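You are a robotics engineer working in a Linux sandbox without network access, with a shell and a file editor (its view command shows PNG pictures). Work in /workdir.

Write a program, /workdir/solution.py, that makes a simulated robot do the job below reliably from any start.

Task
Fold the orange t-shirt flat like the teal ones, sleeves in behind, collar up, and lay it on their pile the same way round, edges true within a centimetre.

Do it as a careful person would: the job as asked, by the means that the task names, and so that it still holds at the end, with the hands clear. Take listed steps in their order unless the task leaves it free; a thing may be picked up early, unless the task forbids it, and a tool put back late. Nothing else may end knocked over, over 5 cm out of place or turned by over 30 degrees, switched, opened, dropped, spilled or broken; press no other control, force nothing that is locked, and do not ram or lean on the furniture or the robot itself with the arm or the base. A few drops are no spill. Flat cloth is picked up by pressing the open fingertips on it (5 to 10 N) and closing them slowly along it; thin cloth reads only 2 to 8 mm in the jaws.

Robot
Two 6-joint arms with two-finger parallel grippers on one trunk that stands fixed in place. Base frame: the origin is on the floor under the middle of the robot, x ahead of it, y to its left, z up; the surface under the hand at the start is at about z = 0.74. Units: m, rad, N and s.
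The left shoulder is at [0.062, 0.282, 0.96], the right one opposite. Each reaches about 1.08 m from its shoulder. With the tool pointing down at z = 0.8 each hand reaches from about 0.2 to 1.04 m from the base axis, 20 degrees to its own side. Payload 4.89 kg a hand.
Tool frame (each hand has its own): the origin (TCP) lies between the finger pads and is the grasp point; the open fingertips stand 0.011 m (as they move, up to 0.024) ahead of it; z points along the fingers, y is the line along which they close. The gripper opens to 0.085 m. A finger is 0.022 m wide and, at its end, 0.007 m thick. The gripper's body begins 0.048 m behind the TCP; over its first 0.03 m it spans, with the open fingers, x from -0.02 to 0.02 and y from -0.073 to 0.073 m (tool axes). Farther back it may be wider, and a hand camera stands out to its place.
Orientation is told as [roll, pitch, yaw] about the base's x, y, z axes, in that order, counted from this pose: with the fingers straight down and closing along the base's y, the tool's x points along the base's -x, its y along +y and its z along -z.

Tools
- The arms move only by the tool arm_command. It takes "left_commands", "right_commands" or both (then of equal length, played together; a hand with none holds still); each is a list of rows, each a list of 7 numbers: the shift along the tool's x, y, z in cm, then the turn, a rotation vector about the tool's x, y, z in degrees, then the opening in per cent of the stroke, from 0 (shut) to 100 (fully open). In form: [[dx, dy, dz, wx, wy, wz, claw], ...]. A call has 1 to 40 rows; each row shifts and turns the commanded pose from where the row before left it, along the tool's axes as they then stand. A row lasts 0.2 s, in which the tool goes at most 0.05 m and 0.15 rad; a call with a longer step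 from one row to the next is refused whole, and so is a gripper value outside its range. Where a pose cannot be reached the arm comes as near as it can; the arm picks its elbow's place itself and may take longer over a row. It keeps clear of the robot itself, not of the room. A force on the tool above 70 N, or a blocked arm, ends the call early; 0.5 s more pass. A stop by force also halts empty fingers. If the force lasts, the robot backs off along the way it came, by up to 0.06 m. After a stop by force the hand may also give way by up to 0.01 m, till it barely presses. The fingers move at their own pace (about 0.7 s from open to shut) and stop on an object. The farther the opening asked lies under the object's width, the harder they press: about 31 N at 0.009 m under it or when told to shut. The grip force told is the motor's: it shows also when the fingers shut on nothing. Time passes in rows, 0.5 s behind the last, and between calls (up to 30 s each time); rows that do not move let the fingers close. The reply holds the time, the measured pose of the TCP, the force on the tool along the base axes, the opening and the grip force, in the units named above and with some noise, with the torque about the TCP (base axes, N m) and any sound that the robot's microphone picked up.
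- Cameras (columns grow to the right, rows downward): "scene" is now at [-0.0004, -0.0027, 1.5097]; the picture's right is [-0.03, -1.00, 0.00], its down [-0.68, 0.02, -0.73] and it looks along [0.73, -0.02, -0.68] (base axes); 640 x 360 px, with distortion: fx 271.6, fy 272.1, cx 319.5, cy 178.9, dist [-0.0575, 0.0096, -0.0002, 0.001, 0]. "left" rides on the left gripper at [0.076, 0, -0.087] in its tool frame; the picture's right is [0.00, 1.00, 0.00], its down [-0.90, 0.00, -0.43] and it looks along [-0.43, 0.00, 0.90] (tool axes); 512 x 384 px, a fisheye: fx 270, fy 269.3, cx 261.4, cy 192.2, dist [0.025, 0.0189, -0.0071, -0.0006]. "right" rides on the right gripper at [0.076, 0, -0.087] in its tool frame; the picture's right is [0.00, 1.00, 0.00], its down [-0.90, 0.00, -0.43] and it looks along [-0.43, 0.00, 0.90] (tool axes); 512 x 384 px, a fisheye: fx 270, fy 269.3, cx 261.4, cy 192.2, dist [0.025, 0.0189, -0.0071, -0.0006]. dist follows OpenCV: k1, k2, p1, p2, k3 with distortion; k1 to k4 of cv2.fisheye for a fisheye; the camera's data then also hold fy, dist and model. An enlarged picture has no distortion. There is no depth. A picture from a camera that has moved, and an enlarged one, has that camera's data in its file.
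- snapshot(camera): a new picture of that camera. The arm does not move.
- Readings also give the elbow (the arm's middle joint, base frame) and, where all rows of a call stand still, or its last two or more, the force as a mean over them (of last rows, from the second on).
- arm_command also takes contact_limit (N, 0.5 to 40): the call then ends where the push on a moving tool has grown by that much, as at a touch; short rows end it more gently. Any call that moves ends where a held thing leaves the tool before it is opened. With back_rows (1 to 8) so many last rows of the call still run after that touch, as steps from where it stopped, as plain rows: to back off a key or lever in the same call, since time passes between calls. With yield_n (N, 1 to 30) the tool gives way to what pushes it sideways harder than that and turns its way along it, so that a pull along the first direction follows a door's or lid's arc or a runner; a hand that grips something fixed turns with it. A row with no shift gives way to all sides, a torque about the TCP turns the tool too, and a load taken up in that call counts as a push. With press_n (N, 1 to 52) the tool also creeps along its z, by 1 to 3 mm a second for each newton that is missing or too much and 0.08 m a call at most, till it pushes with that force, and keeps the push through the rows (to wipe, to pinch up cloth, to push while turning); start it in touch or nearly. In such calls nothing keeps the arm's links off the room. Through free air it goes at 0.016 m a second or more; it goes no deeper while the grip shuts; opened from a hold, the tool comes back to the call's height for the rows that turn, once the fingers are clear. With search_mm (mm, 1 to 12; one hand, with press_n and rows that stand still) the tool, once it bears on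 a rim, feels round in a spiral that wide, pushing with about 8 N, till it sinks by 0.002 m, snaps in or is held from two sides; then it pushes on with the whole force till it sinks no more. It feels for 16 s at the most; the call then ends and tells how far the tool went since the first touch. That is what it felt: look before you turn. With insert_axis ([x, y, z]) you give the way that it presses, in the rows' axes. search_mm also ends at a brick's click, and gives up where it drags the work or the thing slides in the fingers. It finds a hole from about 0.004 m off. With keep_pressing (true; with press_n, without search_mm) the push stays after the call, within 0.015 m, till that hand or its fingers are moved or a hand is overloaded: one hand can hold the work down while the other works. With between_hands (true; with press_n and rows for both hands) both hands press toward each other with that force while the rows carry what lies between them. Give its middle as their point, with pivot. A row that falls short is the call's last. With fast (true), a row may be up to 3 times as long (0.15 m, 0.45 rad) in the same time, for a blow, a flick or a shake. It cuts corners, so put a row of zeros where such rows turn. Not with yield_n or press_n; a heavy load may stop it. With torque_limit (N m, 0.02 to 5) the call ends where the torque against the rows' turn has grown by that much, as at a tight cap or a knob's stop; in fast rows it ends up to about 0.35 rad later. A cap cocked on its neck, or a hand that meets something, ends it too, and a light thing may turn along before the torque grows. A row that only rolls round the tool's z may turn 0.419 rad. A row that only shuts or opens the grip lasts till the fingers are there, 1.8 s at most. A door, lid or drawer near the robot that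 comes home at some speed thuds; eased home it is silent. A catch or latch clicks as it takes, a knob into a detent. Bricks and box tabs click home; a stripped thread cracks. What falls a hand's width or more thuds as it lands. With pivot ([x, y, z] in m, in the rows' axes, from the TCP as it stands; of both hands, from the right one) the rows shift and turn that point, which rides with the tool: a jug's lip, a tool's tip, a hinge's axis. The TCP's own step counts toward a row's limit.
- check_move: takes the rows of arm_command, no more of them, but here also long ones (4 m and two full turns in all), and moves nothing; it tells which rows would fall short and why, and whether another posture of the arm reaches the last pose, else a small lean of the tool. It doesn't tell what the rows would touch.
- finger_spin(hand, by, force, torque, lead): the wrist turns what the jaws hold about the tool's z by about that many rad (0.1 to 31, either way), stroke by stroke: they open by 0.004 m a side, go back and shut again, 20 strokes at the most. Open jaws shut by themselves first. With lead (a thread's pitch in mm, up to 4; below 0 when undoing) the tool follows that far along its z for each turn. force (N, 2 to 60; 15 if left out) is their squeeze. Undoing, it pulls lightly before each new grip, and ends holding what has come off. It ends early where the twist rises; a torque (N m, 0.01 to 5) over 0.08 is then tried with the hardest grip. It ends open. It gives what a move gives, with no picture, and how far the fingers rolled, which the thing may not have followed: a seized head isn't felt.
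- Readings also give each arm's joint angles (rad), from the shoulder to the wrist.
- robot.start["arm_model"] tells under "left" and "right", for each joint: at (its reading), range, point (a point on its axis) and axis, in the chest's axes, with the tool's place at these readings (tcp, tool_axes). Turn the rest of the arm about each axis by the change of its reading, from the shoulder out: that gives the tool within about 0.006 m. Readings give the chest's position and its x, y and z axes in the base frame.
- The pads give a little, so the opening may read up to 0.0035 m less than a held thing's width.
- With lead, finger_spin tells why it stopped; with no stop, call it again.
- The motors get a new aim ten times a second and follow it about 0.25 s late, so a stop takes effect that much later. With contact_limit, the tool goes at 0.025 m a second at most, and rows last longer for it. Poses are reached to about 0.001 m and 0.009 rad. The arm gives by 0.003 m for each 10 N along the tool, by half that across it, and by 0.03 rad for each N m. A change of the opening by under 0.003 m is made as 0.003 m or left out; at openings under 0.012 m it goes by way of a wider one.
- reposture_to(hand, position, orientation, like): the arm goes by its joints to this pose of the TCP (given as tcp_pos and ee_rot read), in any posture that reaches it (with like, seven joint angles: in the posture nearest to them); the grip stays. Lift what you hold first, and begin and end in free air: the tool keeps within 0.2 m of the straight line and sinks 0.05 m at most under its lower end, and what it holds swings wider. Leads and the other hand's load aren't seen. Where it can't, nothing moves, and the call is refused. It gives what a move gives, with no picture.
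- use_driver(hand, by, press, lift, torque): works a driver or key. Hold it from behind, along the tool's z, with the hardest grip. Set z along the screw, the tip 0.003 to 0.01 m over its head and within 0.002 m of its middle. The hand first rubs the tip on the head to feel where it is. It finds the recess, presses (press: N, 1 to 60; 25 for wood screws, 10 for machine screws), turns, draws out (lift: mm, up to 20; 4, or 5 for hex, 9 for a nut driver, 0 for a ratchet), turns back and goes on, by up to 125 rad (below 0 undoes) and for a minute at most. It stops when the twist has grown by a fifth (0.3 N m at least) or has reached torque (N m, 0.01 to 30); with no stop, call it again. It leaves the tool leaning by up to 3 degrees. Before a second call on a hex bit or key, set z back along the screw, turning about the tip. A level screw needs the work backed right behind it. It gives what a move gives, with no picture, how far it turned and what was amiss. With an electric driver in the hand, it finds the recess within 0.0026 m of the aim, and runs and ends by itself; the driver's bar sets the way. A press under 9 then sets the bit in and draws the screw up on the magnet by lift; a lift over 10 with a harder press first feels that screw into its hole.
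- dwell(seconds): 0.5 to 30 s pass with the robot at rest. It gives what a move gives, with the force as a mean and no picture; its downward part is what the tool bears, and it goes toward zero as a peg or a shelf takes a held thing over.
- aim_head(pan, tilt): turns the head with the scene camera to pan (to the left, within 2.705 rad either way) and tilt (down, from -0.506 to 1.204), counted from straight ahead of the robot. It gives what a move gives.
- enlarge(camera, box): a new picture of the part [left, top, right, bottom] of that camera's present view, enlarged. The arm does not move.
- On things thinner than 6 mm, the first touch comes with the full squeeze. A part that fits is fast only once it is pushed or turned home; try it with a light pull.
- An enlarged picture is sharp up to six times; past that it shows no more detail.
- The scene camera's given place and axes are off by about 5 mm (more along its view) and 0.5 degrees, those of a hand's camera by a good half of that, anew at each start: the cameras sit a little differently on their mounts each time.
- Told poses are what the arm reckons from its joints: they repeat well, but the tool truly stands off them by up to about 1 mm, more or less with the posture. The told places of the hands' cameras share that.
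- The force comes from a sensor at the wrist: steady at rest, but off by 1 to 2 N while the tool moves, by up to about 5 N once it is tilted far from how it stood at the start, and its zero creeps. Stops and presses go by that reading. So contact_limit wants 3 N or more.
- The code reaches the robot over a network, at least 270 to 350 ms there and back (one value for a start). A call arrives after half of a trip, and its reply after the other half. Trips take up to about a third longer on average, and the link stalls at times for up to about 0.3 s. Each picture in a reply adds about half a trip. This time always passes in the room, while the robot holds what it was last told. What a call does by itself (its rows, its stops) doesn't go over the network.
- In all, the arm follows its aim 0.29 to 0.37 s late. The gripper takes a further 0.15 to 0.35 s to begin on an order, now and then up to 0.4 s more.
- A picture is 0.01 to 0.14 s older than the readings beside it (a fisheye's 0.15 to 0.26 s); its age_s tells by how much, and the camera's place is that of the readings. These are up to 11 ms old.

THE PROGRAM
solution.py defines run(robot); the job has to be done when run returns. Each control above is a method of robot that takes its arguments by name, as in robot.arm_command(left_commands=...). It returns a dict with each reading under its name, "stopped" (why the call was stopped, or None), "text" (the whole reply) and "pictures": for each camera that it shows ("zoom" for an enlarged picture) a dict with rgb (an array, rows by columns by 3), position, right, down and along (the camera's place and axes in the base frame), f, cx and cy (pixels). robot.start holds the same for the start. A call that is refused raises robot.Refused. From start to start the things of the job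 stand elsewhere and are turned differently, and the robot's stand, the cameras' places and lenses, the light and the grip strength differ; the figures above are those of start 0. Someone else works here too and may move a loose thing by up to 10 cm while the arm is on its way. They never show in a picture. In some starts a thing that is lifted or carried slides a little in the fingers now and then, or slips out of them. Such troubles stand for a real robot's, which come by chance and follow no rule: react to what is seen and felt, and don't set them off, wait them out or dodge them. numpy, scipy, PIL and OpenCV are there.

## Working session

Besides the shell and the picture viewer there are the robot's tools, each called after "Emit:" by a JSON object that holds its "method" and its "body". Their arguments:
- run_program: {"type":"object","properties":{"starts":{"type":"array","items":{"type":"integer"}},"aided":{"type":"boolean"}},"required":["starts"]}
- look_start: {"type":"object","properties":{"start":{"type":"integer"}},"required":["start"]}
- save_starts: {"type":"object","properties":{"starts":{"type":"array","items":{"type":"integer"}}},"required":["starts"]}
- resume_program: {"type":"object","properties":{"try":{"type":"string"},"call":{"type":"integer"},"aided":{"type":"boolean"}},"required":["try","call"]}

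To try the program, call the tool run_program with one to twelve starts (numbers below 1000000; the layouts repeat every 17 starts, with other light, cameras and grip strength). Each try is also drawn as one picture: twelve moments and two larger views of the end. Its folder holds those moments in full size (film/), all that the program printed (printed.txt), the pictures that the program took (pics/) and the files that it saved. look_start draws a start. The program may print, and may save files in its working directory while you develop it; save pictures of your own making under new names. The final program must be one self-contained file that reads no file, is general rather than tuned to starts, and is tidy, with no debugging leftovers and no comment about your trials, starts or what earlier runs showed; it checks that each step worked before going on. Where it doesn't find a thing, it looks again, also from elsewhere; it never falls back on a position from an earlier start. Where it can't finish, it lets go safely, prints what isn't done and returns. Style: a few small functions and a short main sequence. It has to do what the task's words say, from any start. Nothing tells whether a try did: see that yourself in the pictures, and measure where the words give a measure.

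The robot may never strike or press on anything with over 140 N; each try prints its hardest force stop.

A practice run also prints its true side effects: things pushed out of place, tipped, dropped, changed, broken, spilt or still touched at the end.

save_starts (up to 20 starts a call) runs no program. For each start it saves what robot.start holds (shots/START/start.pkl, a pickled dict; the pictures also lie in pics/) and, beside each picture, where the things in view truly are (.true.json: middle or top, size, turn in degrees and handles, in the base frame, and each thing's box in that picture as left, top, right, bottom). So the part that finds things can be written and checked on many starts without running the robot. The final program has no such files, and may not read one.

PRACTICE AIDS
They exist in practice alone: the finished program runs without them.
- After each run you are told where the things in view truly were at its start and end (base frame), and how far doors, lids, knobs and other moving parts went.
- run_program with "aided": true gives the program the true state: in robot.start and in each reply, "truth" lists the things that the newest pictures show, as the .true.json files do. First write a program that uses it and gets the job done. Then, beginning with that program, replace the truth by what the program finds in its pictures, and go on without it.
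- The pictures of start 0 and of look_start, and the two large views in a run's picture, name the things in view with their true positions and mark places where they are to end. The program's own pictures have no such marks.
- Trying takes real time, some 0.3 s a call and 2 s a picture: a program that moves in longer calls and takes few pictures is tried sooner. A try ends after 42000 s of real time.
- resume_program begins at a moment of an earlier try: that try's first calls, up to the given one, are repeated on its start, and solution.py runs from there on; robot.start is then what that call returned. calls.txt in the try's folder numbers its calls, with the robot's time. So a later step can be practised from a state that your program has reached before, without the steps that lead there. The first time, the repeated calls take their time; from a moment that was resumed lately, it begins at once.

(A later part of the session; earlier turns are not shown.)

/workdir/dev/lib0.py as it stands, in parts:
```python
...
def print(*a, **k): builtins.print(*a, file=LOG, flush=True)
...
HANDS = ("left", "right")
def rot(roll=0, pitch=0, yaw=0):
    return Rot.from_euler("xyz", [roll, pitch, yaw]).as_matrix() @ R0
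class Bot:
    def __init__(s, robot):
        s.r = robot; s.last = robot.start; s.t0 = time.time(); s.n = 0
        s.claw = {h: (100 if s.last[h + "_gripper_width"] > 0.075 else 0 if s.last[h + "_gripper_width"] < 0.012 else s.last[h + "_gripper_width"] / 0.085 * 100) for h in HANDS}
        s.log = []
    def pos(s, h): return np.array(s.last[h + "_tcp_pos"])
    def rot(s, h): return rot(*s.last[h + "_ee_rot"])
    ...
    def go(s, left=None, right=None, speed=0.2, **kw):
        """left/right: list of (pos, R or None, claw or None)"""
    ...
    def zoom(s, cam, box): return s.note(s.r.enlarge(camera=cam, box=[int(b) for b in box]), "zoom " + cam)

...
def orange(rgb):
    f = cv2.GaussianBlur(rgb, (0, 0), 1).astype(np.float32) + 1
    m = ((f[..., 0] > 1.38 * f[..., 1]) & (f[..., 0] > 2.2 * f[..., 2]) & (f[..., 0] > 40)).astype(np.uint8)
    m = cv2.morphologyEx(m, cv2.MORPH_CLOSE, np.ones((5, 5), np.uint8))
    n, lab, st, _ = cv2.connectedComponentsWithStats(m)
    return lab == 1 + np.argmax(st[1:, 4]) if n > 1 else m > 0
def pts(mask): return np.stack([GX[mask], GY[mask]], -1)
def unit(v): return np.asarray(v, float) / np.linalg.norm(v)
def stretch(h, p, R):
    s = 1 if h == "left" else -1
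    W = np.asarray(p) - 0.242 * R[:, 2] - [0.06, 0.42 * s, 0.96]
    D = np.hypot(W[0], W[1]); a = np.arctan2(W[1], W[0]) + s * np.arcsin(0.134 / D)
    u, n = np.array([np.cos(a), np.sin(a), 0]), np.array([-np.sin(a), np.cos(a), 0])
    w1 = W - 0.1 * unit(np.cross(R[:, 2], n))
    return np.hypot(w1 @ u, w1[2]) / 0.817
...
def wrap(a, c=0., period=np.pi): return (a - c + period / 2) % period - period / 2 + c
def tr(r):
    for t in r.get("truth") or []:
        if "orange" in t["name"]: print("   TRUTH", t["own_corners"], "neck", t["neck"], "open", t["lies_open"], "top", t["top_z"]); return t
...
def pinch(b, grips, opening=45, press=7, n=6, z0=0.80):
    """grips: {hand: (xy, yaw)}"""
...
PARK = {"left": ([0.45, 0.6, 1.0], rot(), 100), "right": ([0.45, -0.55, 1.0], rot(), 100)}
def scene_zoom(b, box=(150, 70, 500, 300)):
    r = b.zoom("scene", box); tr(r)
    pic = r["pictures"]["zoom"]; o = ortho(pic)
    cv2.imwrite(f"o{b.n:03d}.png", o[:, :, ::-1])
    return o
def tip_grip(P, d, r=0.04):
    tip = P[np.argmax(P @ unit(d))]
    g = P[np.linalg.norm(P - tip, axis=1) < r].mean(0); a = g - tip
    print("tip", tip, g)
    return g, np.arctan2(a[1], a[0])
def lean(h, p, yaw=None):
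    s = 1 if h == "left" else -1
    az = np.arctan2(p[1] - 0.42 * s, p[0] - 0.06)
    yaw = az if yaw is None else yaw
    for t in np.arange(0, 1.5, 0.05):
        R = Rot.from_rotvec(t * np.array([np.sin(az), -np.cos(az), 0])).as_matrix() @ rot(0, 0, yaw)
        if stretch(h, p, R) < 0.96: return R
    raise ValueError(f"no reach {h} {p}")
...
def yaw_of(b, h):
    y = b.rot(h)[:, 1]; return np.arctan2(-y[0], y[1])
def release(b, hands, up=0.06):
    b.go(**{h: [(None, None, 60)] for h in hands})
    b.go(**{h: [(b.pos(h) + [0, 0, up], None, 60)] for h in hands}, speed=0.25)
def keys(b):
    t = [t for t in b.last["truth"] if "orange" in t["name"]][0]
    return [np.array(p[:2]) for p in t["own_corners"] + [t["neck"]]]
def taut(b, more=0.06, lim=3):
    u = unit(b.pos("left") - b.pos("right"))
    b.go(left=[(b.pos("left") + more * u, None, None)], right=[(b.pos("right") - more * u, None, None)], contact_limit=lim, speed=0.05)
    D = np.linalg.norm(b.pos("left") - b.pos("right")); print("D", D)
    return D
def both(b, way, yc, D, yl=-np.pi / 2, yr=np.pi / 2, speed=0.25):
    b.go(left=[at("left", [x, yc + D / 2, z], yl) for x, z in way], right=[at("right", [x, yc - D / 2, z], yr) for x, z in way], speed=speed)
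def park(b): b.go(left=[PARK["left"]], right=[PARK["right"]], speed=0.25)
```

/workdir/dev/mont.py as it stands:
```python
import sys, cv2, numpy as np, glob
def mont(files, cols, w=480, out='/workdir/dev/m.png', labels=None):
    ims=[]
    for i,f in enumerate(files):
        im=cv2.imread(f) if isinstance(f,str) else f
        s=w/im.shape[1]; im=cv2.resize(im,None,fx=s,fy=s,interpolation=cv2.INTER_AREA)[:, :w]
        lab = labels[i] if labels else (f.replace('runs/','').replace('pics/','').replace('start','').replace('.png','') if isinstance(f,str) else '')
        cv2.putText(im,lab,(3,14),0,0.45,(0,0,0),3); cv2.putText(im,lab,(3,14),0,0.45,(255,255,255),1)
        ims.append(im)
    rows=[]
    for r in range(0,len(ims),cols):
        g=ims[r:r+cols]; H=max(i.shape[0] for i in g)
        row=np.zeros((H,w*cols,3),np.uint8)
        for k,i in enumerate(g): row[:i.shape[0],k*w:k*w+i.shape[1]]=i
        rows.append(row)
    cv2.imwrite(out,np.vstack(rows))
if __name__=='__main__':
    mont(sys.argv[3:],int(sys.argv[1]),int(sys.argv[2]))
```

View /workdir/dev/m.png

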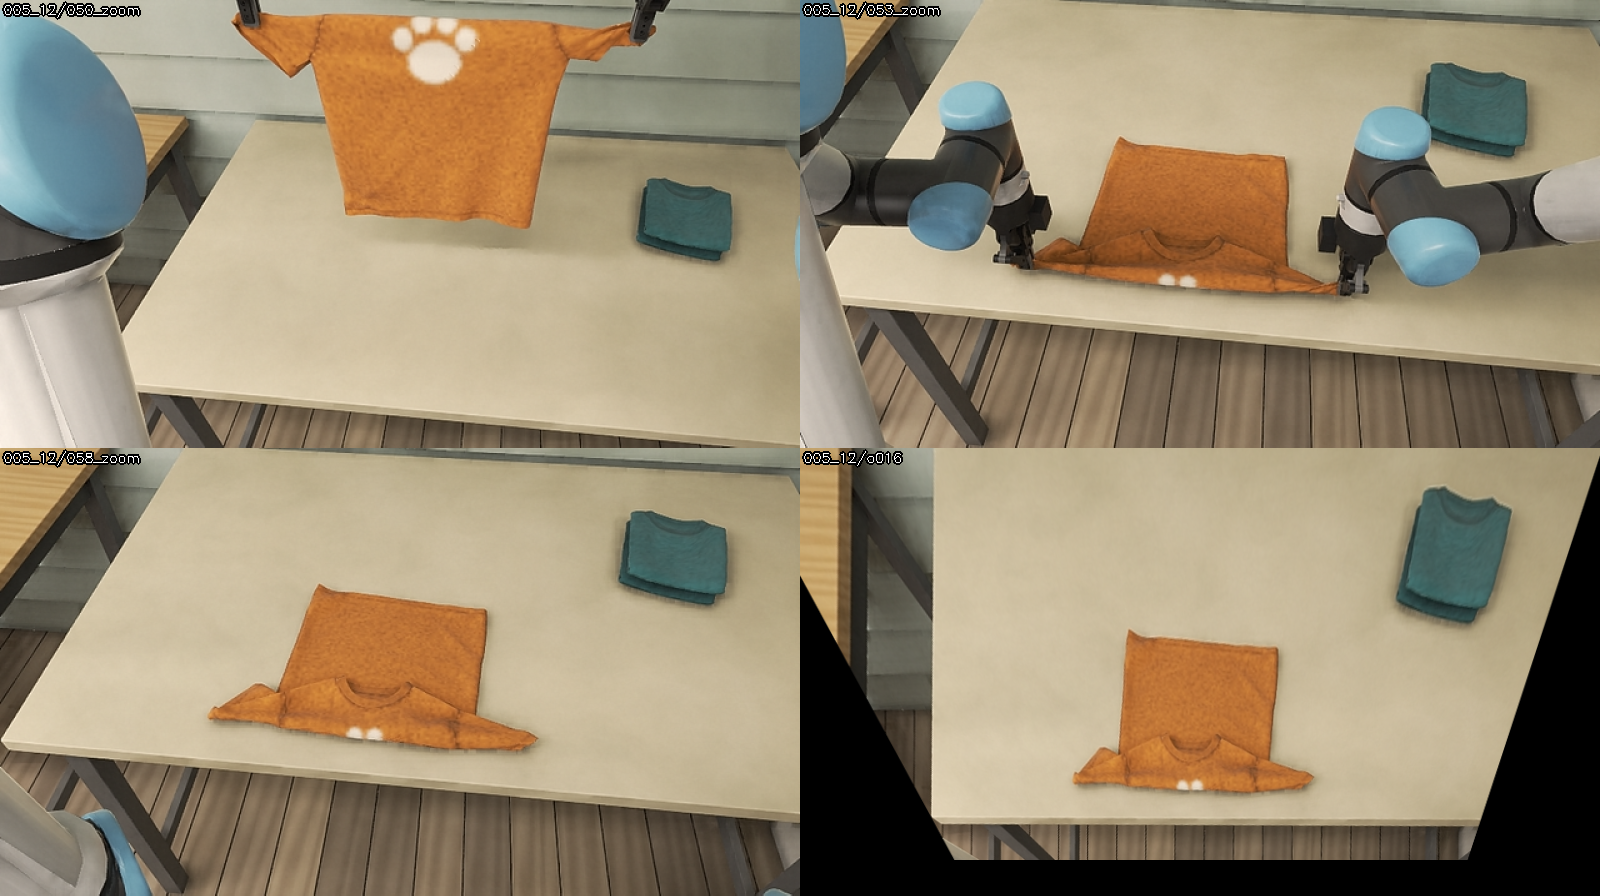

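```bash
cd /workdir; cat > dev/e5.py <<'EOF'
def run(robot):
    b = Bot(robot)
    P = pts(orange(scene_zoom(b)))
    H0, H1, S0, S1, N = keys(b)
    if robot.start.get("t", 200) < 100:
        release(b, ["left", "right"])
        H0, H1, S0, S1, N = keys(b)
        gs = {}
        for h, S in (("left", S1), ("right", S0)):
            e = unit(N - S); n = np.array([-e[1], e[0]]); n *= np.sign(n @ (P.mean(0) - S))
            q = S + 0.42 * (N - S); band = P[np.abs((P - q) @ e) < 0.005]; q = band[np.argmin(band @ n)]
            gs[h] = (q + 0.012 * n, wrap(np.arctan2(e[1], e[0]), -1.2 if h == "left" else 1.2))
        print(gs)
        pinch(b, gs, n=3)
        b.go(**{h: [(b.pos(h) + [0, 0, 0.08], None, None)] for h in HANDS})
        both(b, [(0.7, 1.22)], 0.08, 0.24)
        D = taut(b) - 0.01
        tr(b.zoom("scene", [150, 0, 450, 260]))
        both(b, [(0.94, 1.2), (0.94, 1.15), (0.75, 0.97), (0.6, 0.81), (0.52, 0.775)], 0.08, D)
    else:
        u = unit(H0 - H1); v = np.array([u[1], -u[0]]); yaw = np.arctan2(v[1], v[0])
        pinch(b, {"left": (H0 - 0.015 * u - 0.018 * v, yaw), "right": (H1 + 0.015 * u - 0.018 * v, yaw)}, n=3)
        both(b, [(0.75, 0.9), (0.58, 1.22)], 0.08, 0.25, 0, 0)
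        D = taut(b) - 0.01
        tr(b.zoom("scene", [150, 0, 450, 260]))
        both(b, [(0.48, 1.22), (0.5, 1.17), (0.7, 0.97), (0.86, 0.81), (0.92, 0.78)], 0.08, D, 0, 0)
    scene_zoom(b)
    release(b, HANDS); park(b)
    scene_zoom(b)
EOF
python3 - <<'EOF'
s=open('/workdir/dev/lib0.py').read()
s=s.replace("s.r = robot; s.last = robot.start;","s.r = robot; s.last = robot.start if 'left_tcp_pos' in robot.start else robot.dwell(seconds=0.5);")
open('/workdir/dev/lib0.py','w').write(s)
EOF
cat dev/lib0.py dev/e5.py > solution.py
```

```text
(no output)
```

Emit:
{"method": "resume_program", "body": {"try": "004_start12", "call": 26, "aided": true}}

```text
start 12: the program ran to its end; ended at 109 s after 16 calls; force stops 0; side effects: none; picture: runs/006_start12/film.png
truly, at the start (base frame, m): orange t-shirt middle [0.85, -0.078, 0.766], its own corners (two of the hem, then the upper outer ends) [[0.865, -0.09, 0.741], [0.849, -0.025, 0.741], [0.839, 0.016, 0.745], [0.892, -0.168, 0.741]], the middle of its top edge [0.883, 0.032, 0.741], 24% lying open
truly, at the end (base frame, m): orange t-shirt middle [0.652, 0.09, 0.746], its own corners (two of the hem, then the upper outer ends) [[0.867, 0.254, 0.742], [0.864, -0.054, 0.742], [0.565, -0.143, 0.742], [0.578, 0.272, 0.741]], the middle of its top edge [0.485, 0.087, 0.744], 88% lying open
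```

Emit:
{"method": "resume_program", "body": {"try": "005_start12", "call": 41, "aided": true}}

```text
start 12: the program ran to its end; ended at 142 s after 13 calls; force stops 0; side effects: none; picture: runs/007_start12/film.png
truly, at the start (base frame, m): orange t-shirt middle [0.85, -0.078, 0.766], its own corners (two of the hem, then the upper outer ends) [[0.865, -0.09, 0.741], [0.849, -0.025, 0.741], [0.839, 0.016, 0.745], [0.892, -0.168, 0.741]], the middle of its top edge [0.883, 0.032, 0.741], 24% lying open
truly, at the end (base frame, m): orange t-shirt middle [0.719, 0.078, 0.745], its own corners (two of the hem, then the upper outer ends) [[0.944, 0.233, 0.742], [0.939, -0.068, 0.742], [0.661, -0.075, 0.741], [0.642, 0.213, 0.741]], the middle of its top edge [0.52, 0.072, 0.742], 92% lying open
```

```bash
cd /workdir; ls -l --time-style=full-iso runs/00[67]*/{solution.py,log.txt,film.png}; grep -h -e TRUTH -e "^D" runs/00[67]*/log.txt;  python3 dev/mont.py 3 640 $(for d in runs/00[67]*; do ls $d/pics/*zoom.png | tail -3|head -2; ls $d/o*.png | tail -1; done)
```

```text
-rw-r--r-- 1 agent agent 1119873 1970-01-01 00:00:00.000000000 +0000 runs/006_start12/film.png
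-rw-r--r-- 1 agent agent    3331 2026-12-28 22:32:37.324643126 +0000 runs/006_start12/log.txt
-rw-r--r-- 1 agent agent    9795 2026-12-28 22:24:23.662467081 +0000 runs/006_start12/solution.py
-rw-r--r-- 1 agent agent 1398012 1970-01-01 00:00:00.000000000 +0000 runs/007_start12/film.png
-rw-r--r-- 1 agent agent    2616 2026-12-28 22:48:03.868211871 +0000 runs/007_start12/log.txt
-rw-r--r-- 1 agent agent    9795 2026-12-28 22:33:25.718109489 +0000 runs/007_start12/solution.py
   TRUTH [[0.502, 0.355, 0.783], [0.642, 0.205, 0.753], [0.498, -0.081, 0.776], [0.737, 0.287, 0.743]] neck [0.632, 0.051, 0.742] open 0.55 top 0.796
D 0.3216293052568438
   TRUTH [[0.651, 0.238, 0.841], [0.66, -0.033, 0.844], [0.691, -0.146, 1.147], [0.672, 0.296, 1.129]] neck [0.723, 0.088, 1.212] open 0.17 top 1.241
   TRUTH [[0.867, 0.254, 0.742], [0.864, -0.054, 0.742], [0.571, -0.143, 0.742], [0.581, 0.272, 0.741]] neck [0.51, 0.088, 0.776] open 0.84 top 0.795
   TRUTH [[0.867, 0.254, 0.742], [0.864, -0.054, 0.742], [0.565, -0.143, 0.742], [0.578, 0.272, 0.741]] neck [0.485, 0.087, 0.744] open 0.88 top 0.777
   TRUTH [[0.817, 0.234, 0.745], [0.784, -0.074, 0.742], [0.519, -0.138, 0.75], [0.525, 0.341, 0.754]] neck [0.593, 0.1, 0.746] open 0.71 top 0.766
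D 0.27550036297616737
   TRUTH [[0.598, 0.218, 1.196], [0.595, -0.059, 1.194], [0.594, -0.097, 0.878], [0.574, 0.268, 0.88]] neck [0.558, 0.081, 0.812] open 0.18 top 1.214
   TRUTH [[0.938, 0.214, 0.76], [0.939, -0.054, 0.761], [0.661, -0.075, 0.741], [0.642, 0.213, 0.741]] neck [0.52, 0.072, 0.742] open 0.88 top 0.778
   TRUTH [[0.944, 0.233, 0.742], [0.939, -0.068, 0.742], [0.661, -0.075, 0.741], [0.642, 0.213, 0.741]] neck [0.52, 0.072, 0.742] open 0.92 top 0.778
```

View /workdir/dev/m.png

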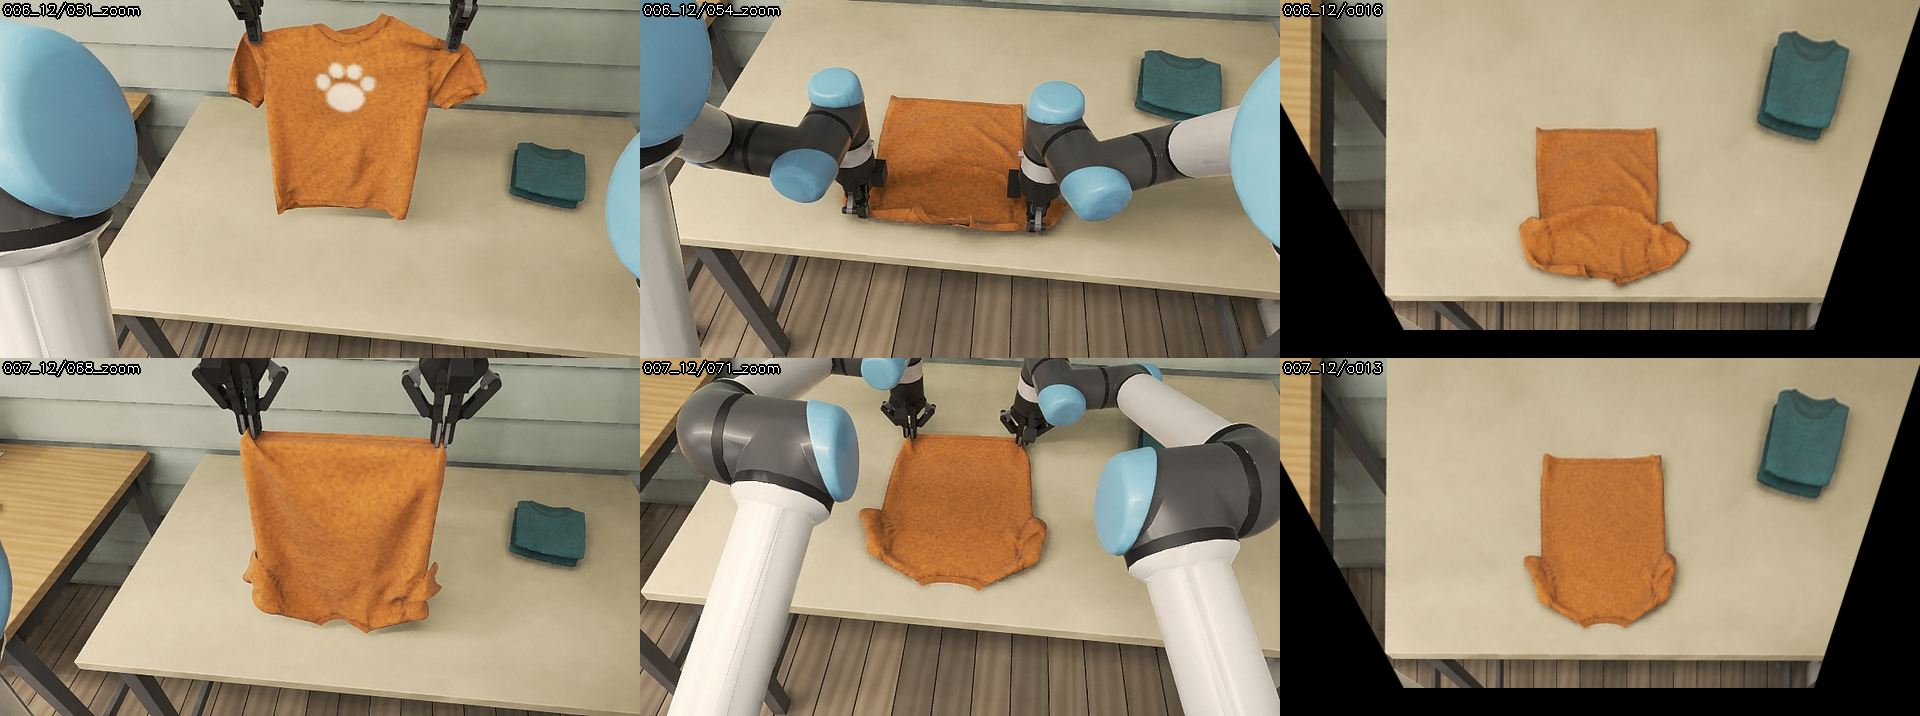

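```bash
cd /workdir; cat >> dev/lib0.py <<'EOF'
def arc(b, h, end, height, z_end=0.772, n=6, lean_end=None, speed=0.15):
    p = b.pos(h); yaw = yaw_of(b, h); R = b.rot(h); tip = p + 0.023 * R[:, 2]; way = []
    for i in range(1, n + 1):
        s = i / n; f = (1 - np.cos(np.pi * s)) / 2 * 0.5 + 0.5 * s
        q = np.array([*(tip[:2] + f * (np.array(end) - tip[:2])), tip[2] + f * (z_end - 0.023 - tip[2]) + height * np.sin(np.pi * s)])
        R = lean(h, q + [0, 0, 0.023], yaw) if lean_end is None else Rot.from_rotvec(s * np.array(lean_end)).as_matrix() @ b.rot(h)
        way.append((q - 0.023 * R[:, 2], R, None))
    return b.go(**{h: way}, speed=speed)
def close_look(b, box=(215, 115, 415, 275)):
    return scene_zoom(b, box)
EOF
cat > dev/e6.py <<'EOF'
def run(robot):
    b = Bot(robot)
    H0, H1, S0, S1, N = keys(b)
    u = unit(H0 - H1); v = np.array([u[1], -u[0]]); yaw = np.arctan2(v[1], v[0])
    pinch(b, {"left": (H0 - 0.015 * u - 0.018 * v, yaw), "right": (H1 + 0.015 * u - 0.018 * v, yaw)}, n=3)
    yc = N[1]
    both(b, [(0.88, 0.78), (0.945, 0.78), (0.945, 0.77)], yc, 0.272, 0, 0, speed=0.12)
    arc(b, "left", [0.955, yc + 0.045], 0.05)
    release(b, ["left"])
    b.go(left=[([0.8, 0.45, 0.95], rot(), 45)], speed=0.25)
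    close_look(b)
    arc(b, "right", [0.955, yc - 0.045], 0.05)
    release(b, ["right"])
    b.go(left=[PARK["left"]], right=[([0.6, -0.45, 0.95], rot(), 45)], speed=0.25)
    P = pts(orange(close_look(b)))
    H0, H1, S0, S1, N = keys(b)
    for h, s in (("left", 1), ("right", -1)):
        g, a = tip_grip(P[P[:, 0] < 0.72], [0.1, s], r=0.035)
        pinch(b, {h: (g, 0)}, n=3)
        b.go(**{h: [(b.pos(h) + [0, 0.0, 0.02], None, None)]})
        arc(b, h, [0.62, yc - s * 0.045], 0.11, z_end=0.785, lean_end=[s * 0.5, 0, 0], speed=0.2)
        release(b, [h])
        b.go(**{h: [PARK[h]]}, speed=0.25)
        P = pts(orange(close_look(b)))
EOF
cat dev/lib0.py dev/e6.py > solution.py; tail -2 runs/006_start12/calls.txt
```

```text
41 108.3 s arm_command
42 108.6 s enlarge
```

Emit:
{"method": "resume_program", "body": {"try": "006_start12", "call": 41, "aided": true}}

```text
start 12: the program ran to its end; ended at 188 s after 32 calls; force stops 0; side effects: none; picture: runs/008_start12/film.png
truly, at the start (base frame, m): orange t-shirt middle [0.85, -0.078, 0.766], its own corners (two of the hem, then the upper outer ends) [[0.865, -0.09, 0.741], [0.849, -0.025, 0.741], [0.839, 0.016, 0.745], [0.892, -0.168, 0.741]], the middle of its top edge [0.883, 0.032, 0.741], 24% lying open
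truly, at the end (base frame, m): orange t-shirt middle [0.72, 0.078, 0.754], its own corners (two of the hem, then the upper outer ends) [[0.836, 0.222, 0.742], [0.888, 0.108, 0.75], [0.616, 0.131, 0.767], [0.605, 0.068, 0.749]], the middle of its top edge [0.601, 0.077, 0.742], 42% lying open
```

```bash
cd /workdir; cut -c1-150 runs/008*/log.txt | grep -v "^\['t";  python3 dev/mont.py 2 700 $(ls runs/008*/pics/*zoom.png | tail -4)
```

```text
[1] go19 wall 9.7 t=113.1 stop=None  l:[0.8474, 0.238, 0.7704] [-0.002, 0.003, -0.01] F[-0.1, 0.3, 0.1] w0.0385 r:[0.8468, -0.0392, 0.7727] [-0.004, -
[2] go5 wall 26.3 t=114.6 stop=stopped in row 3 (left hand): the force on the too  l:[0.8485, 0.2387, 0.7656] [-0.003, 0.002, -0.01] F[-0.4, -0.3, 1.0
[3] close wall 151.0 t=122.3 stop=None  l:[0.8486, 0.2372, 0.7667] [-0.002, 0.0, -0.012] F[-0.9, -2.7, 6.7] w0.0039 r:[0.8468, -0.0376, 0.7663] [0.009
[4] go6 wall 196.8 t=124.5 stop=None  l:[0.9442, 0.2245, 0.7674] [-0.023, -0.094, 0.0] F[-0.6, -0.7, 3.6] w0.0036 r:[0.9448, -0.0509, 0.7676] [0.112, 
[5] go6 wall 245.1 t=126.6 stop=None  l:[0.9497, 0.1332, 0.7711] [-0.072, -0.243, 0.011] F[-1.0, 1.9, 4.0] w0.0036 r:[0.9451, -0.0515, 0.7677] [0.112,
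[6] go1 wall 287.8 t=128.4 stop=None  l:[0.9498, 0.134, 0.7693] [-0.073, -0.239, 0.01] F[-0.1, 0.1, 1.6] w0.0512 r:[0.9451, -0.0514, 0.7677] [0.112, -
[7] go2 wall 319.0 t=129.7 stop=None  l:[0.9495, 0.1343, 0.8285] [-0.075, -0.241, 0.011] F[0.1, 1.2, -0.3] w0.0512 r:[0.9451, -0.0514, 0.7678] [0.112,
[8] go8 wall 387.0 t=132.9 stop=None  l:[0.8009, 0.4492, 0.9514] [0.002, 0.002, 0.0] F[0.2, 0.4, 0.1] w0.0372 r:[0.9456, -0.0513, 0.7678] [0.11, -0.27
[9] zoom scene wall 393.4 t=None stop=None 
   TRUTH [[0.974, 0.151, 0.752], [0.968, -0.05, 0.747], [0.652, -0.163, 0.747], [0.696, 0.253, 0.741]] neck [0.59, 0.076, 0.743] open 0.81 top 0.775
[10] go6 wall 441.8 t=135.6 stop=None  l:[0.8007, 0.4495, 0.9515] [0.002, 0.002, 0.0] F[-0.1, 0.4, -0.4] w0.0372 r:[0.943, 0.0365, 0.7699] [0.293, -0.
[11] go1 wall 489.4 t=138.2 stop=None  l:[0.8009, 0.4494, 0.9514] [0.002, 0.002, 0.0] F[-0.3, 0.5, -0.4] w0.0372 r:[0.9429, 0.0372, 0.7723] [0.293, -0
[12] go2 wall 511.2 t=139.5 stop=None  l:[0.801, 0.4493, 0.9513] [0.002, 0.002, 0.0] F[-0.4, 0.1, -0.1] w0.0372 r:[0.9429, 0.0363, 0.825] [0.293, -0.5
[13] go13 wall 521.3 t=143.2 stop=None  l:[0.4507, 0.6012, 0.9995] [0.002, -0.004, -0.002] F[0.2, 0.5, -0.7] w0.0853 r:[0.5988, -0.4495, 0.9486] [0.00
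[14] zoom scene wall 522.9 t=None stop=None 
   TRUTH [[0.985, 0.173, 0.748], [0.971, 0.024, 0.751], [0.693, -0.161, 0.747], [0.695, 0.253, 0.741]] neck [0.602, 0.069, 0.744] open 0.78 top 0.773
tip [0.72 0.26] [0.70643333 0.244325  ]
[15] go14 wall 539.6 t=147.4 stop=None  l:[0.7057, 0.2436, 0.7714] [0.001, 0.003, 0.002] F[-0.4, 0.6, -0.8] w0.0387 r:[0.5987, -0.4493, 0.9488] [0.0, 
[16] go5 wall 571.5 t=148.9 stop=stopped in row 3 (left hand): the force on the too  l:[0.7063, 0.2439, 0.7663] [0.001, 0.002, 0.002] F[-0.8, 0.5, 1.9
[17] close wall 665.8 t=152.3 stop=None  l:[0.7058, 0.2439, 0.7673] [0.0, 0.002, 0.003] F[0.5, 0.8, 6.1] w0.0047 r:[0.5985, -0.4493, 0.9488] [0.0, -0.
[18] go1 wall 696.5 t=153.4 stop=None  l:[0.7052, 0.244, 0.7835] [0.0, 0.003, 0.003] F[-0.5, 0.7, -1.2] w0.0047 r:[0.5986, -0.4493, 0.9487] [0.0, -0.0
[19] go12 wall 778.2 t=156.8 stop=None  l:[0.6197, 0.0315, 0.7829] [0.497, -0.003, -0.003] F[-0.8, -1.7, -0.7] w0.0047 r:[0.5986, -0.4493, 0.9488] [0.
[20] go1 wall 821.1 t=158.7 stop=None  l:[0.6196, 0.0316, 0.783] [0.496, -0.002, 0.0] F[-0.8, -1.8, -0.6] w0.0512 r:[0.5986, -0.4493, 0.9488] [0.0, -0
[21] go2 wall 839.3 t=160.1 stop=None  l:[0.6198, 0.0313, 0.8431] [0.494, -0.004, 0.0] F[-1.2, -2.1, -1.1] w0.0512 r:[0.5986, -0.4493, 0.9487] [0.0, -
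[22] go13 wall 848.0 t=163.6 stop=None  l:[0.4497, 0.5994, 1.0024] [0.002, 0.005, 0.002] F[0.0, 0.2, -0.4] w0.0853 r:[0.5987, -0.449, 0.9489] [0.0, -0
[23] zoom scene wall 849.5 t=None stop=None 
   TRUTH [[0.835, 0.221, 0.742], [0.923, 0.086, 0.751], [0.68, -0.16, 0.747], [0.609, 0.063, 0.752]] neck [0.604, 0.075, 0.743] open 0.56 top 0.787
tip [ 0.694 -0.174] [ 0.69173941 -0.15500977]
[24] go11 wall 862.2 t=167.2 stop=None  l:[0.4497, 0.5992, 1.0025] [0.005, 0.007, 0.004] F[-0.7, 0.2, -0.7] w0.0853 r:[0.6916, -0.1547, 0.7726] [0.0, 
[25] go5 wall 890.6 t=168.8 stop=stopped in row 4 (right hand): the force on the to  l:[0.4497, 0.5992, 1.0025] [0.005, 0.007, 0.004] F[-0.5, 0.1, -0.
[26] close wall 1036.7 t=176.3 stop=None  l:[0.4496, 0.5993, 1.0025] [0.005, 0.005, 0.003] F[-0.4, 0.0, -0.3] w0.0853 r:[0.6925, -0.1546, 0.7666] [0.0
[27] go1 wall 1057.9 t=177.5 stop=None  l:[0.4497, 0.5992, 1.0025] [0.005, 0.007, 0.003] F[-0.6, 0.1, -0.6] w0.0853 r:[0.6922, -0.1548, 0.7827] [0.0, 
[28] go12 wall 1118.5 t=180.8 stop=None  l:[0.4496, 0.5992, 1.0025] [0.005, 0.007, 0.003] F[-0.4, 0.4, -1.2] w0.0853 r:[0.6207, 0.1426, 0.783] [-0.505
[29] go1 wall 1146.3 t=182.6 stop=None  l:[0.4497, 0.5992, 1.0025] [0.005, 0.007, 0.003] F[-0.3, 0.3, -1.1] w0.0853 r:[0.6206, 0.1429, 0.7826] [-0.505
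[30] go2 wall 1166.0 t=183.9 stop=None  l:[0.4498, 0.5992, 1.0025] [0.005, 0.007, 0.003] F[-0.5, 0.4, -1.4] w0.0853 r:[0.621, 0.1425, 0.8433] [-0.503,
[31] go15 wall 1174.3 t=187.8 stop=None  l:[0.4501, 0.5987, 1.0029] [0.005, 0.006, 0.003] F[0.0, 0.0, -0.8] w0.0853 r:[0.4496, -0.5503, 0.9977] [0.002
[32] zoom scene wall 1176.1 t=None stop=None 
   TRUTH [[0.836, 0.222, 0.742], [0.888, 0.108, 0.75], [0.616, 0.131, 0.767], [0.605, 0.068, 0.749]] neck [0.601, 0.077, 0.742] open 0.42 top 0.785
```

View /workdir/dev/m.png

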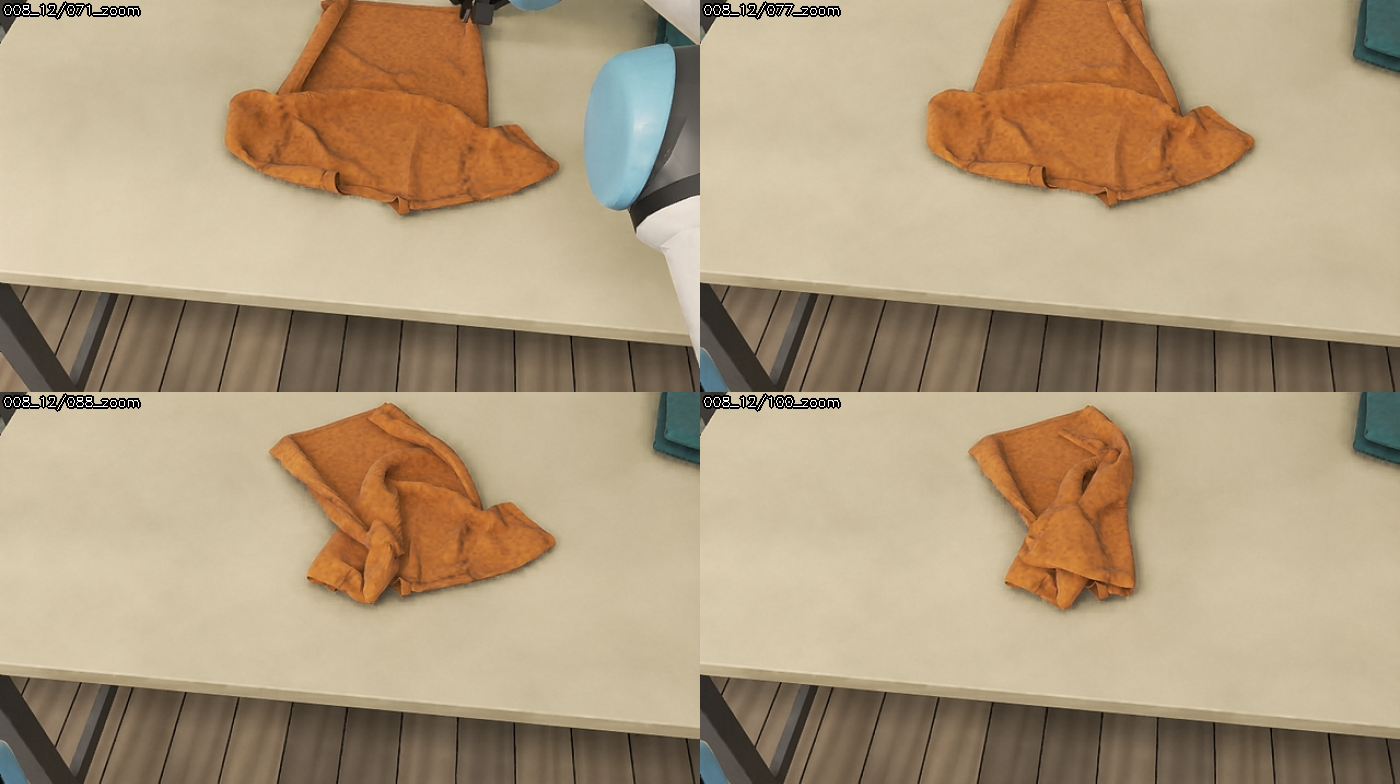

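```bash
cd /workdir; for s in 6 5 0; do ls runs/004_start$s/pics/*.png | xargs -n1 basename | tr '\n' ' '; echo; done; python3 - <<'EOF'
import pickle,numpy as np
L=pickle.load(open('runs/008_start12/log.pkl','rb'))
for w,r in L[:12]:
    if 't' in r:
        t=[t for t in r['truth'] if 'orange' in t['name']][0]
        print(w,r['t'],r['left_tcp_pos'],r['left_gripper_width'],r['left_gripper_force'],r['right_gripper_force'],t['own_corners'][:2],t['neck'])
EOF
cut -c1-130 runs/006_start12/log.txt | grep "^\[[0-9]"; tail -9 runs/006_start12/calls.txt; python3 dev/mont.py 2 640 runs/006_start12/pics/0[45]*zoom.png
```

```text
000_left.png 000_right.png 000_scene.png 003_zoom.png 010_zoom.png 013_zoom.png 022_zoom.png 025_zoom.png 034_zoom.png 036_zoom.png 042_zoom.png 
000_left.png 000_right.png 000_scene.png 003_zoom.png 012_zoom.png 014_zoom.png 025_zoom.png 028_zoom.png 038_zoom.png 041_zoom.png 046_zoom.png 
000_left.png 000_right.png 000_scene.png 003_zoom.png 010_zoom.png 013_zoom.png 022_zoom.png 025_zoom.png 034_zoom.png 036_zoom.png 041_zoom.png 
go19 113.1 [0.8474, 0.238, 0.7704] 0.0385 0.0 0.1 [[0.867, 0.254, 0.742], [0.864, -0.054, 0.742]] [0.485, 0.087, 0.744]
go5 114.6 [0.8485, 0.2387, 0.7656] 0.0385 0.6 0.4 [[0.867, 0.254, 0.742], [0.864, -0.054, 0.742]] [0.485, 0.087, 0.744]
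close 122.3 [0.8486, 0.2372, 0.7667] 0.0039 8.8 8.0 [[0.868, 0.238, 0.744], [0.864, -0.039, 0.741]] [0.486, 0.087, 0.744]
go6 124.5 [0.9442, 0.2245, 0.7674] 0.0036 8.6 8.0 [[0.966, 0.225, 0.746], [0.968, -0.05, 0.747]] [0.583, 0.072, 0.744]
go6 126.6 [0.9497, 0.1332, 0.7711] 0.0036 8.2 7.1 [[0.975, 0.133, 0.753], [0.968, -0.05, 0.747]] [0.59, 0.077, 0.743]
go1 128.4 [0.9498, 0.134, 0.7693] 0.0512 0.1 7.6 [[0.973, 0.153, 0.75], [0.968, -0.05, 0.747]] [0.59, 0.076, 0.743]
go2 129.7 [0.9495, 0.1343, 0.8285] 0.0512 0.1 7.8 [[0.974, 0.151, 0.752], [0.968, -0.05, 0.747]] [0.59, 0.076, 0.743]
go8 132.9 [0.8009, 0.4492, 0.9514] 0.0372 0.0 7.7 [[0.974, 0.151, 0.752], [0.968, -0.05, 0.747]] [0.59, 0.076, 0.743]
go6 135.6 [0.8007, 0.4495, 0.9515] 0.0372 0.1 7.5 [[0.978, 0.17, 0.751], [0.971, 0.041, 0.755]] [0.6, 0.068, 0.744]
go1 138.2 [0.8009, 0.4494, 0.9514] 0.0372 0.1 0.1 [[0.985, 0.173, 0.748], [0.969, 0.025, 0.751]] [0.602, 0.069, 0.744]
go2 139.5 [0.801, 0.4493, 0.9513] 0.0372 0.1 0.1 [[0.985, 0.173, 0.748], [0.971, 0.024, 0.751]] [0.602, 0.069, 0.744]
[1] zoom scene wall 6.1 t=None stop=None 
[2] go1 wall 34.1 t=75.2 stop=None  l:[0.499, 0.373, 0.8004] [-0.002, 0.0, -1.262] F[-0.3, 0.0, -0.4] w0.0507 r:[0.5007, -0.0737, 
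[3] go2 wall 42.3 t=76.5 stop=None  l:[0.4984, 0.3731, 0.8604] [0.0, 0.0, -1.262] F[-0.1, -0.2, -1.1] w0.0507 r:[0.5006, -0.0739, 
[4] go10 wall 49.4 t=79.4 stop=None  l:[0.711, 0.1818, 0.7711] [-0.004, -0.002, -1.993] F[-0.2, 0.5, -0.2] w0.04 r:[0.5623, -0.037
[5] go5 wall 65.0 t=81.0 stop=stopped in row 3 (left hand): the force on the too  l:[0.7107, 0.1822, 0.7651] [-0.009, 0.0, -1.993]
[6] close wall 198.4 t=88.9 stop=None  l:[0.7115, 0.1825, 0.7665] [-0.004, -0.002, -1.993] F[-1.8, 0.7, 6.3] w0.0031 r:[0.5616, -0
[7] go2 wall 220.9 t=90.2 stop=None  l:[0.7108, 0.1825, 0.8432] [-0.002, -0.002, -1.993] F[0.0, 0.3, -0.3] w0.0029 r:[0.5616, -0.0
[8] go9 wall 264.8 t=93.0 stop=None  l:[0.6982, 0.2003, 1.2199] [0.007, 0.0, -1.571] F[0.3, 0.3, -1.1] w0.0029 r:[0.7019, -0.0408,
[9] go6 wall 302.0 t=95.9 stop=stopped in row 5 (right hand): the force on the to  l:[0.6976, 0.2402, 1.2199] [0.005, -0.002, -1.5
[10] zoom scene wall 307.1 t=None stop=None 
[11] go19 wall 380.1 t=101.0 stop=None  l:[0.5182, 0.2362, 0.7765] [0.0, 0.002, -1.569] F[0.4, -0.8, -0.5] w0.0029 r:[0.5187, -0.0
[12] zoom scene wall 387.0 t=None stop=None 
[13] go1 wall 416.0 t=103.7 stop=None  l:[0.5185, 0.2362, 0.7765] [-0.002, 0.0, -1.569] F[0.2, 0.4, -0.2] w0.0507 r:[0.519, -0.077
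[14] go2 wall 420.4 t=105.0 stop=None  l:[0.5188, 0.2362, 0.8364] [-0.002, 0.0, -1.569] F[-0.5, 0.1, -0.3] w0.0507 r:[0.5193, -0.0
[15] go12 wall 426.7 t=108.3 stop=None  l:[0.4498, 0.5996, 1.0003] [0.004, -0.004, 0.002] F[-0.9, 0.2, -0.4] w0.0853 r:[0.449, -0.
[16] zoom scene wall 428.4 t=None stop=None 
34 93.0 s arm_command
35 95.9 s arm_command
36 96.2 s enlarge
37 101.0 s arm_command
38 101.3 s enlarge
39 103.7 s arm_command
40 105.0 s arm_command
41 108.3 s arm_command
42 108.6 s enlarge
```

```bash
cd /workdir; cat >> dev/lib0.py <<'EOF'
def spin(v, R): return Rot.from_rotvec(np.array(v, float)).as_matrix() @ R
def tipway(tip, R, claw=None): return (np.array(tip, float) - 0.023 * R[:, 2], R, claw)
def tip_of(b, h): return b.pos(h) + 0.023 * b.rot(h)[:, 2]
def leaned(h, tip, R, lim=0.975):
    s = 1 if h == "left" else -1
    az = np.arctan2(tip[1] - 0.42 * s, tip[0] - 0.06)
    for t in np.arange(0, 1.5, 0.02):
        Q = spin(t * np.array([np.sin(az), -np.cos(az), 0]), R)
        if stretch(h, np.array(tip) - 0.023 * Q[:, 2], Q) < lim: return Q
    raise ValueError(f"no reach {h} {tip}")
def tw(h, tip, R, claw=None): return tipway(tip, leaned(h, tip, R), claw)
SG = {"left": 1, "right": -1}
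EOF
cat > dev/e7.py <<'EOF'
def run(robot):
    b = Bot(robot)
    D = 0.31; yc = 0.06
    def way(pts, lean=0.6, claw=None):
        return {h: [tw(h, [x, yc + SG[h] * D / 2, z], spin([0, -lean, 0], rot(0, 0, -SG[h] * np.pi / 2)), claw) for x, z in pts] for h in HANDS}
    b.go(**way([(0.85, 1.16), (1.01, 1.14)]), speed=0.25)
    b.go(**way([(0.98, 1.10), (0.78, 0.94), (0.58, 0.78), (0.555, 0.757)]), speed=0.2)
    scene_zoom(b)
    b.go(**way([(0.555, 0.757)], claw=20))
    b.go(**way([(0.51, 0.757), (0.48, 0.82)], claw=20))
    park(b)
    close_look(b, (205, 95, 425, 265))
EOF
cat dev/lib0.py dev/e7.py > solution.py
```

```text
(no output)
```

Emit:
{"method": "resume_program", "body": {"try": "006_start12", "call": 35, "aided": true}}

```text
start 12: the program ran to its end; ended at 113 s after 7 calls; force stops 0; side effects: none; picture: runs/009_start12/film.png
truly, at the start (base frame, m): orange t-shirt middle [0.85, -0.078, 0.766], its own corners (two of the hem, then the upper outer ends) [[0.865, -0.09, 0.741], [0.849, -0.025, 0.741], [0.839, 0.016, 0.745], [0.892, -0.168, 0.741]], the middle of its top edge [0.883, 0.032, 0.741], 24% lying open
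truly, at the end (base frame, m): orange t-shirt middle [0.692, 0.071, 0.746], its own corners (two of the hem, then the upper outer ends) [[0.863, 0.179, 0.742], [0.901, -0.074, 0.748], [0.602, -0.155, 0.752], [0.616, 0.229, 0.741]], the middle of its top edge [0.523, 0.067, 0.743], 85% lying open
```

```bash
cd /workdir; cut -c1-190 runs/009*/log.txt | grep -v "^\['t";  python3 dev/mont.py 2 700 $(ls runs/009*/pics/*zoom.png | tail -2)
```

```text
[1] go9 wall 42.8 t=99.5 stop=None  l:[0.9952, 0.2161, 1.1587] [0.658, -0.007, -1.571] F[0.2, 0.1, -0.1] w0.0029 r:[0.9931, -0.0968, 1.1557] [-0.808, -0.065, 1.576] F[-0.3, 3.3, -1.3] w0.002
[2] go17 wall 102.6 t=104.8 stop=None  l:[0.5424, 0.2128, 0.7762] [0.599, -0.003, -1.571] F[0.0, 0.1, 0.3] w0.0029 r:[0.5415, -0.0948, 0.7774] [-0.6, 0.002, 1.574] F[0.5, 2.1, -0.7] w0.0023
[3] zoom scene wall 107.4 t=None stop=None 
   TRUTH [[0.863, 0.179, 0.742], [0.901, -0.073, 0.748], [0.601, -0.158, 0.75], [0.616, 0.229, 0.741]] neck [0.534, 0.067, 0.771] open 0.83 top 0.789
[4] go1 wall 130.5 t=107.1 stop=None  l:[0.5422, 0.2147, 0.7759] [0.599, -0.003, -1.571] F[-0.5, 0.7, 0.3] w0.0169 r:[0.5425, -0.0947, 0.7755] [-0.6, -0.007, 1.565] F[-0.8, 2.1, 0.2] w0.0164
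[5] go4 wall 146.9 t=108.8 stop=None  l:[0.4661, 0.215, 0.8387] [0.599, 0.004, -1.571] F[-0.5, 0.4, -0.1] w0.0169 r:[0.4663, -0.0953, 0.8395] [-0.602, 0.0, 1.574] F[-0.5, 2.2, -1.0] w0.0164
[6] go12 wall 152.1 t=112.2 stop=None  l:[0.4489, 0.5996, 1.0003] [-0.002, -0.005, 0.002] F[-0.6, -0.1, -0.4] w0.0853 r:[0.4504, -0.5487, 1.0014] [-0.002, 0.005, 0.0] F[0.1, 1.0, 0.5] w0.085
[7] zoom scene wall 153.4 t=None stop=None 
   TRUTH [[0.863, 0.179, 0.742], [0.901, -0.074, 0.748], [0.602, -0.155, 0.752], [0.616, 0.229, 0.741]] neck [0.523, 0.067, 0.743] open 0.85 top 0.777
```

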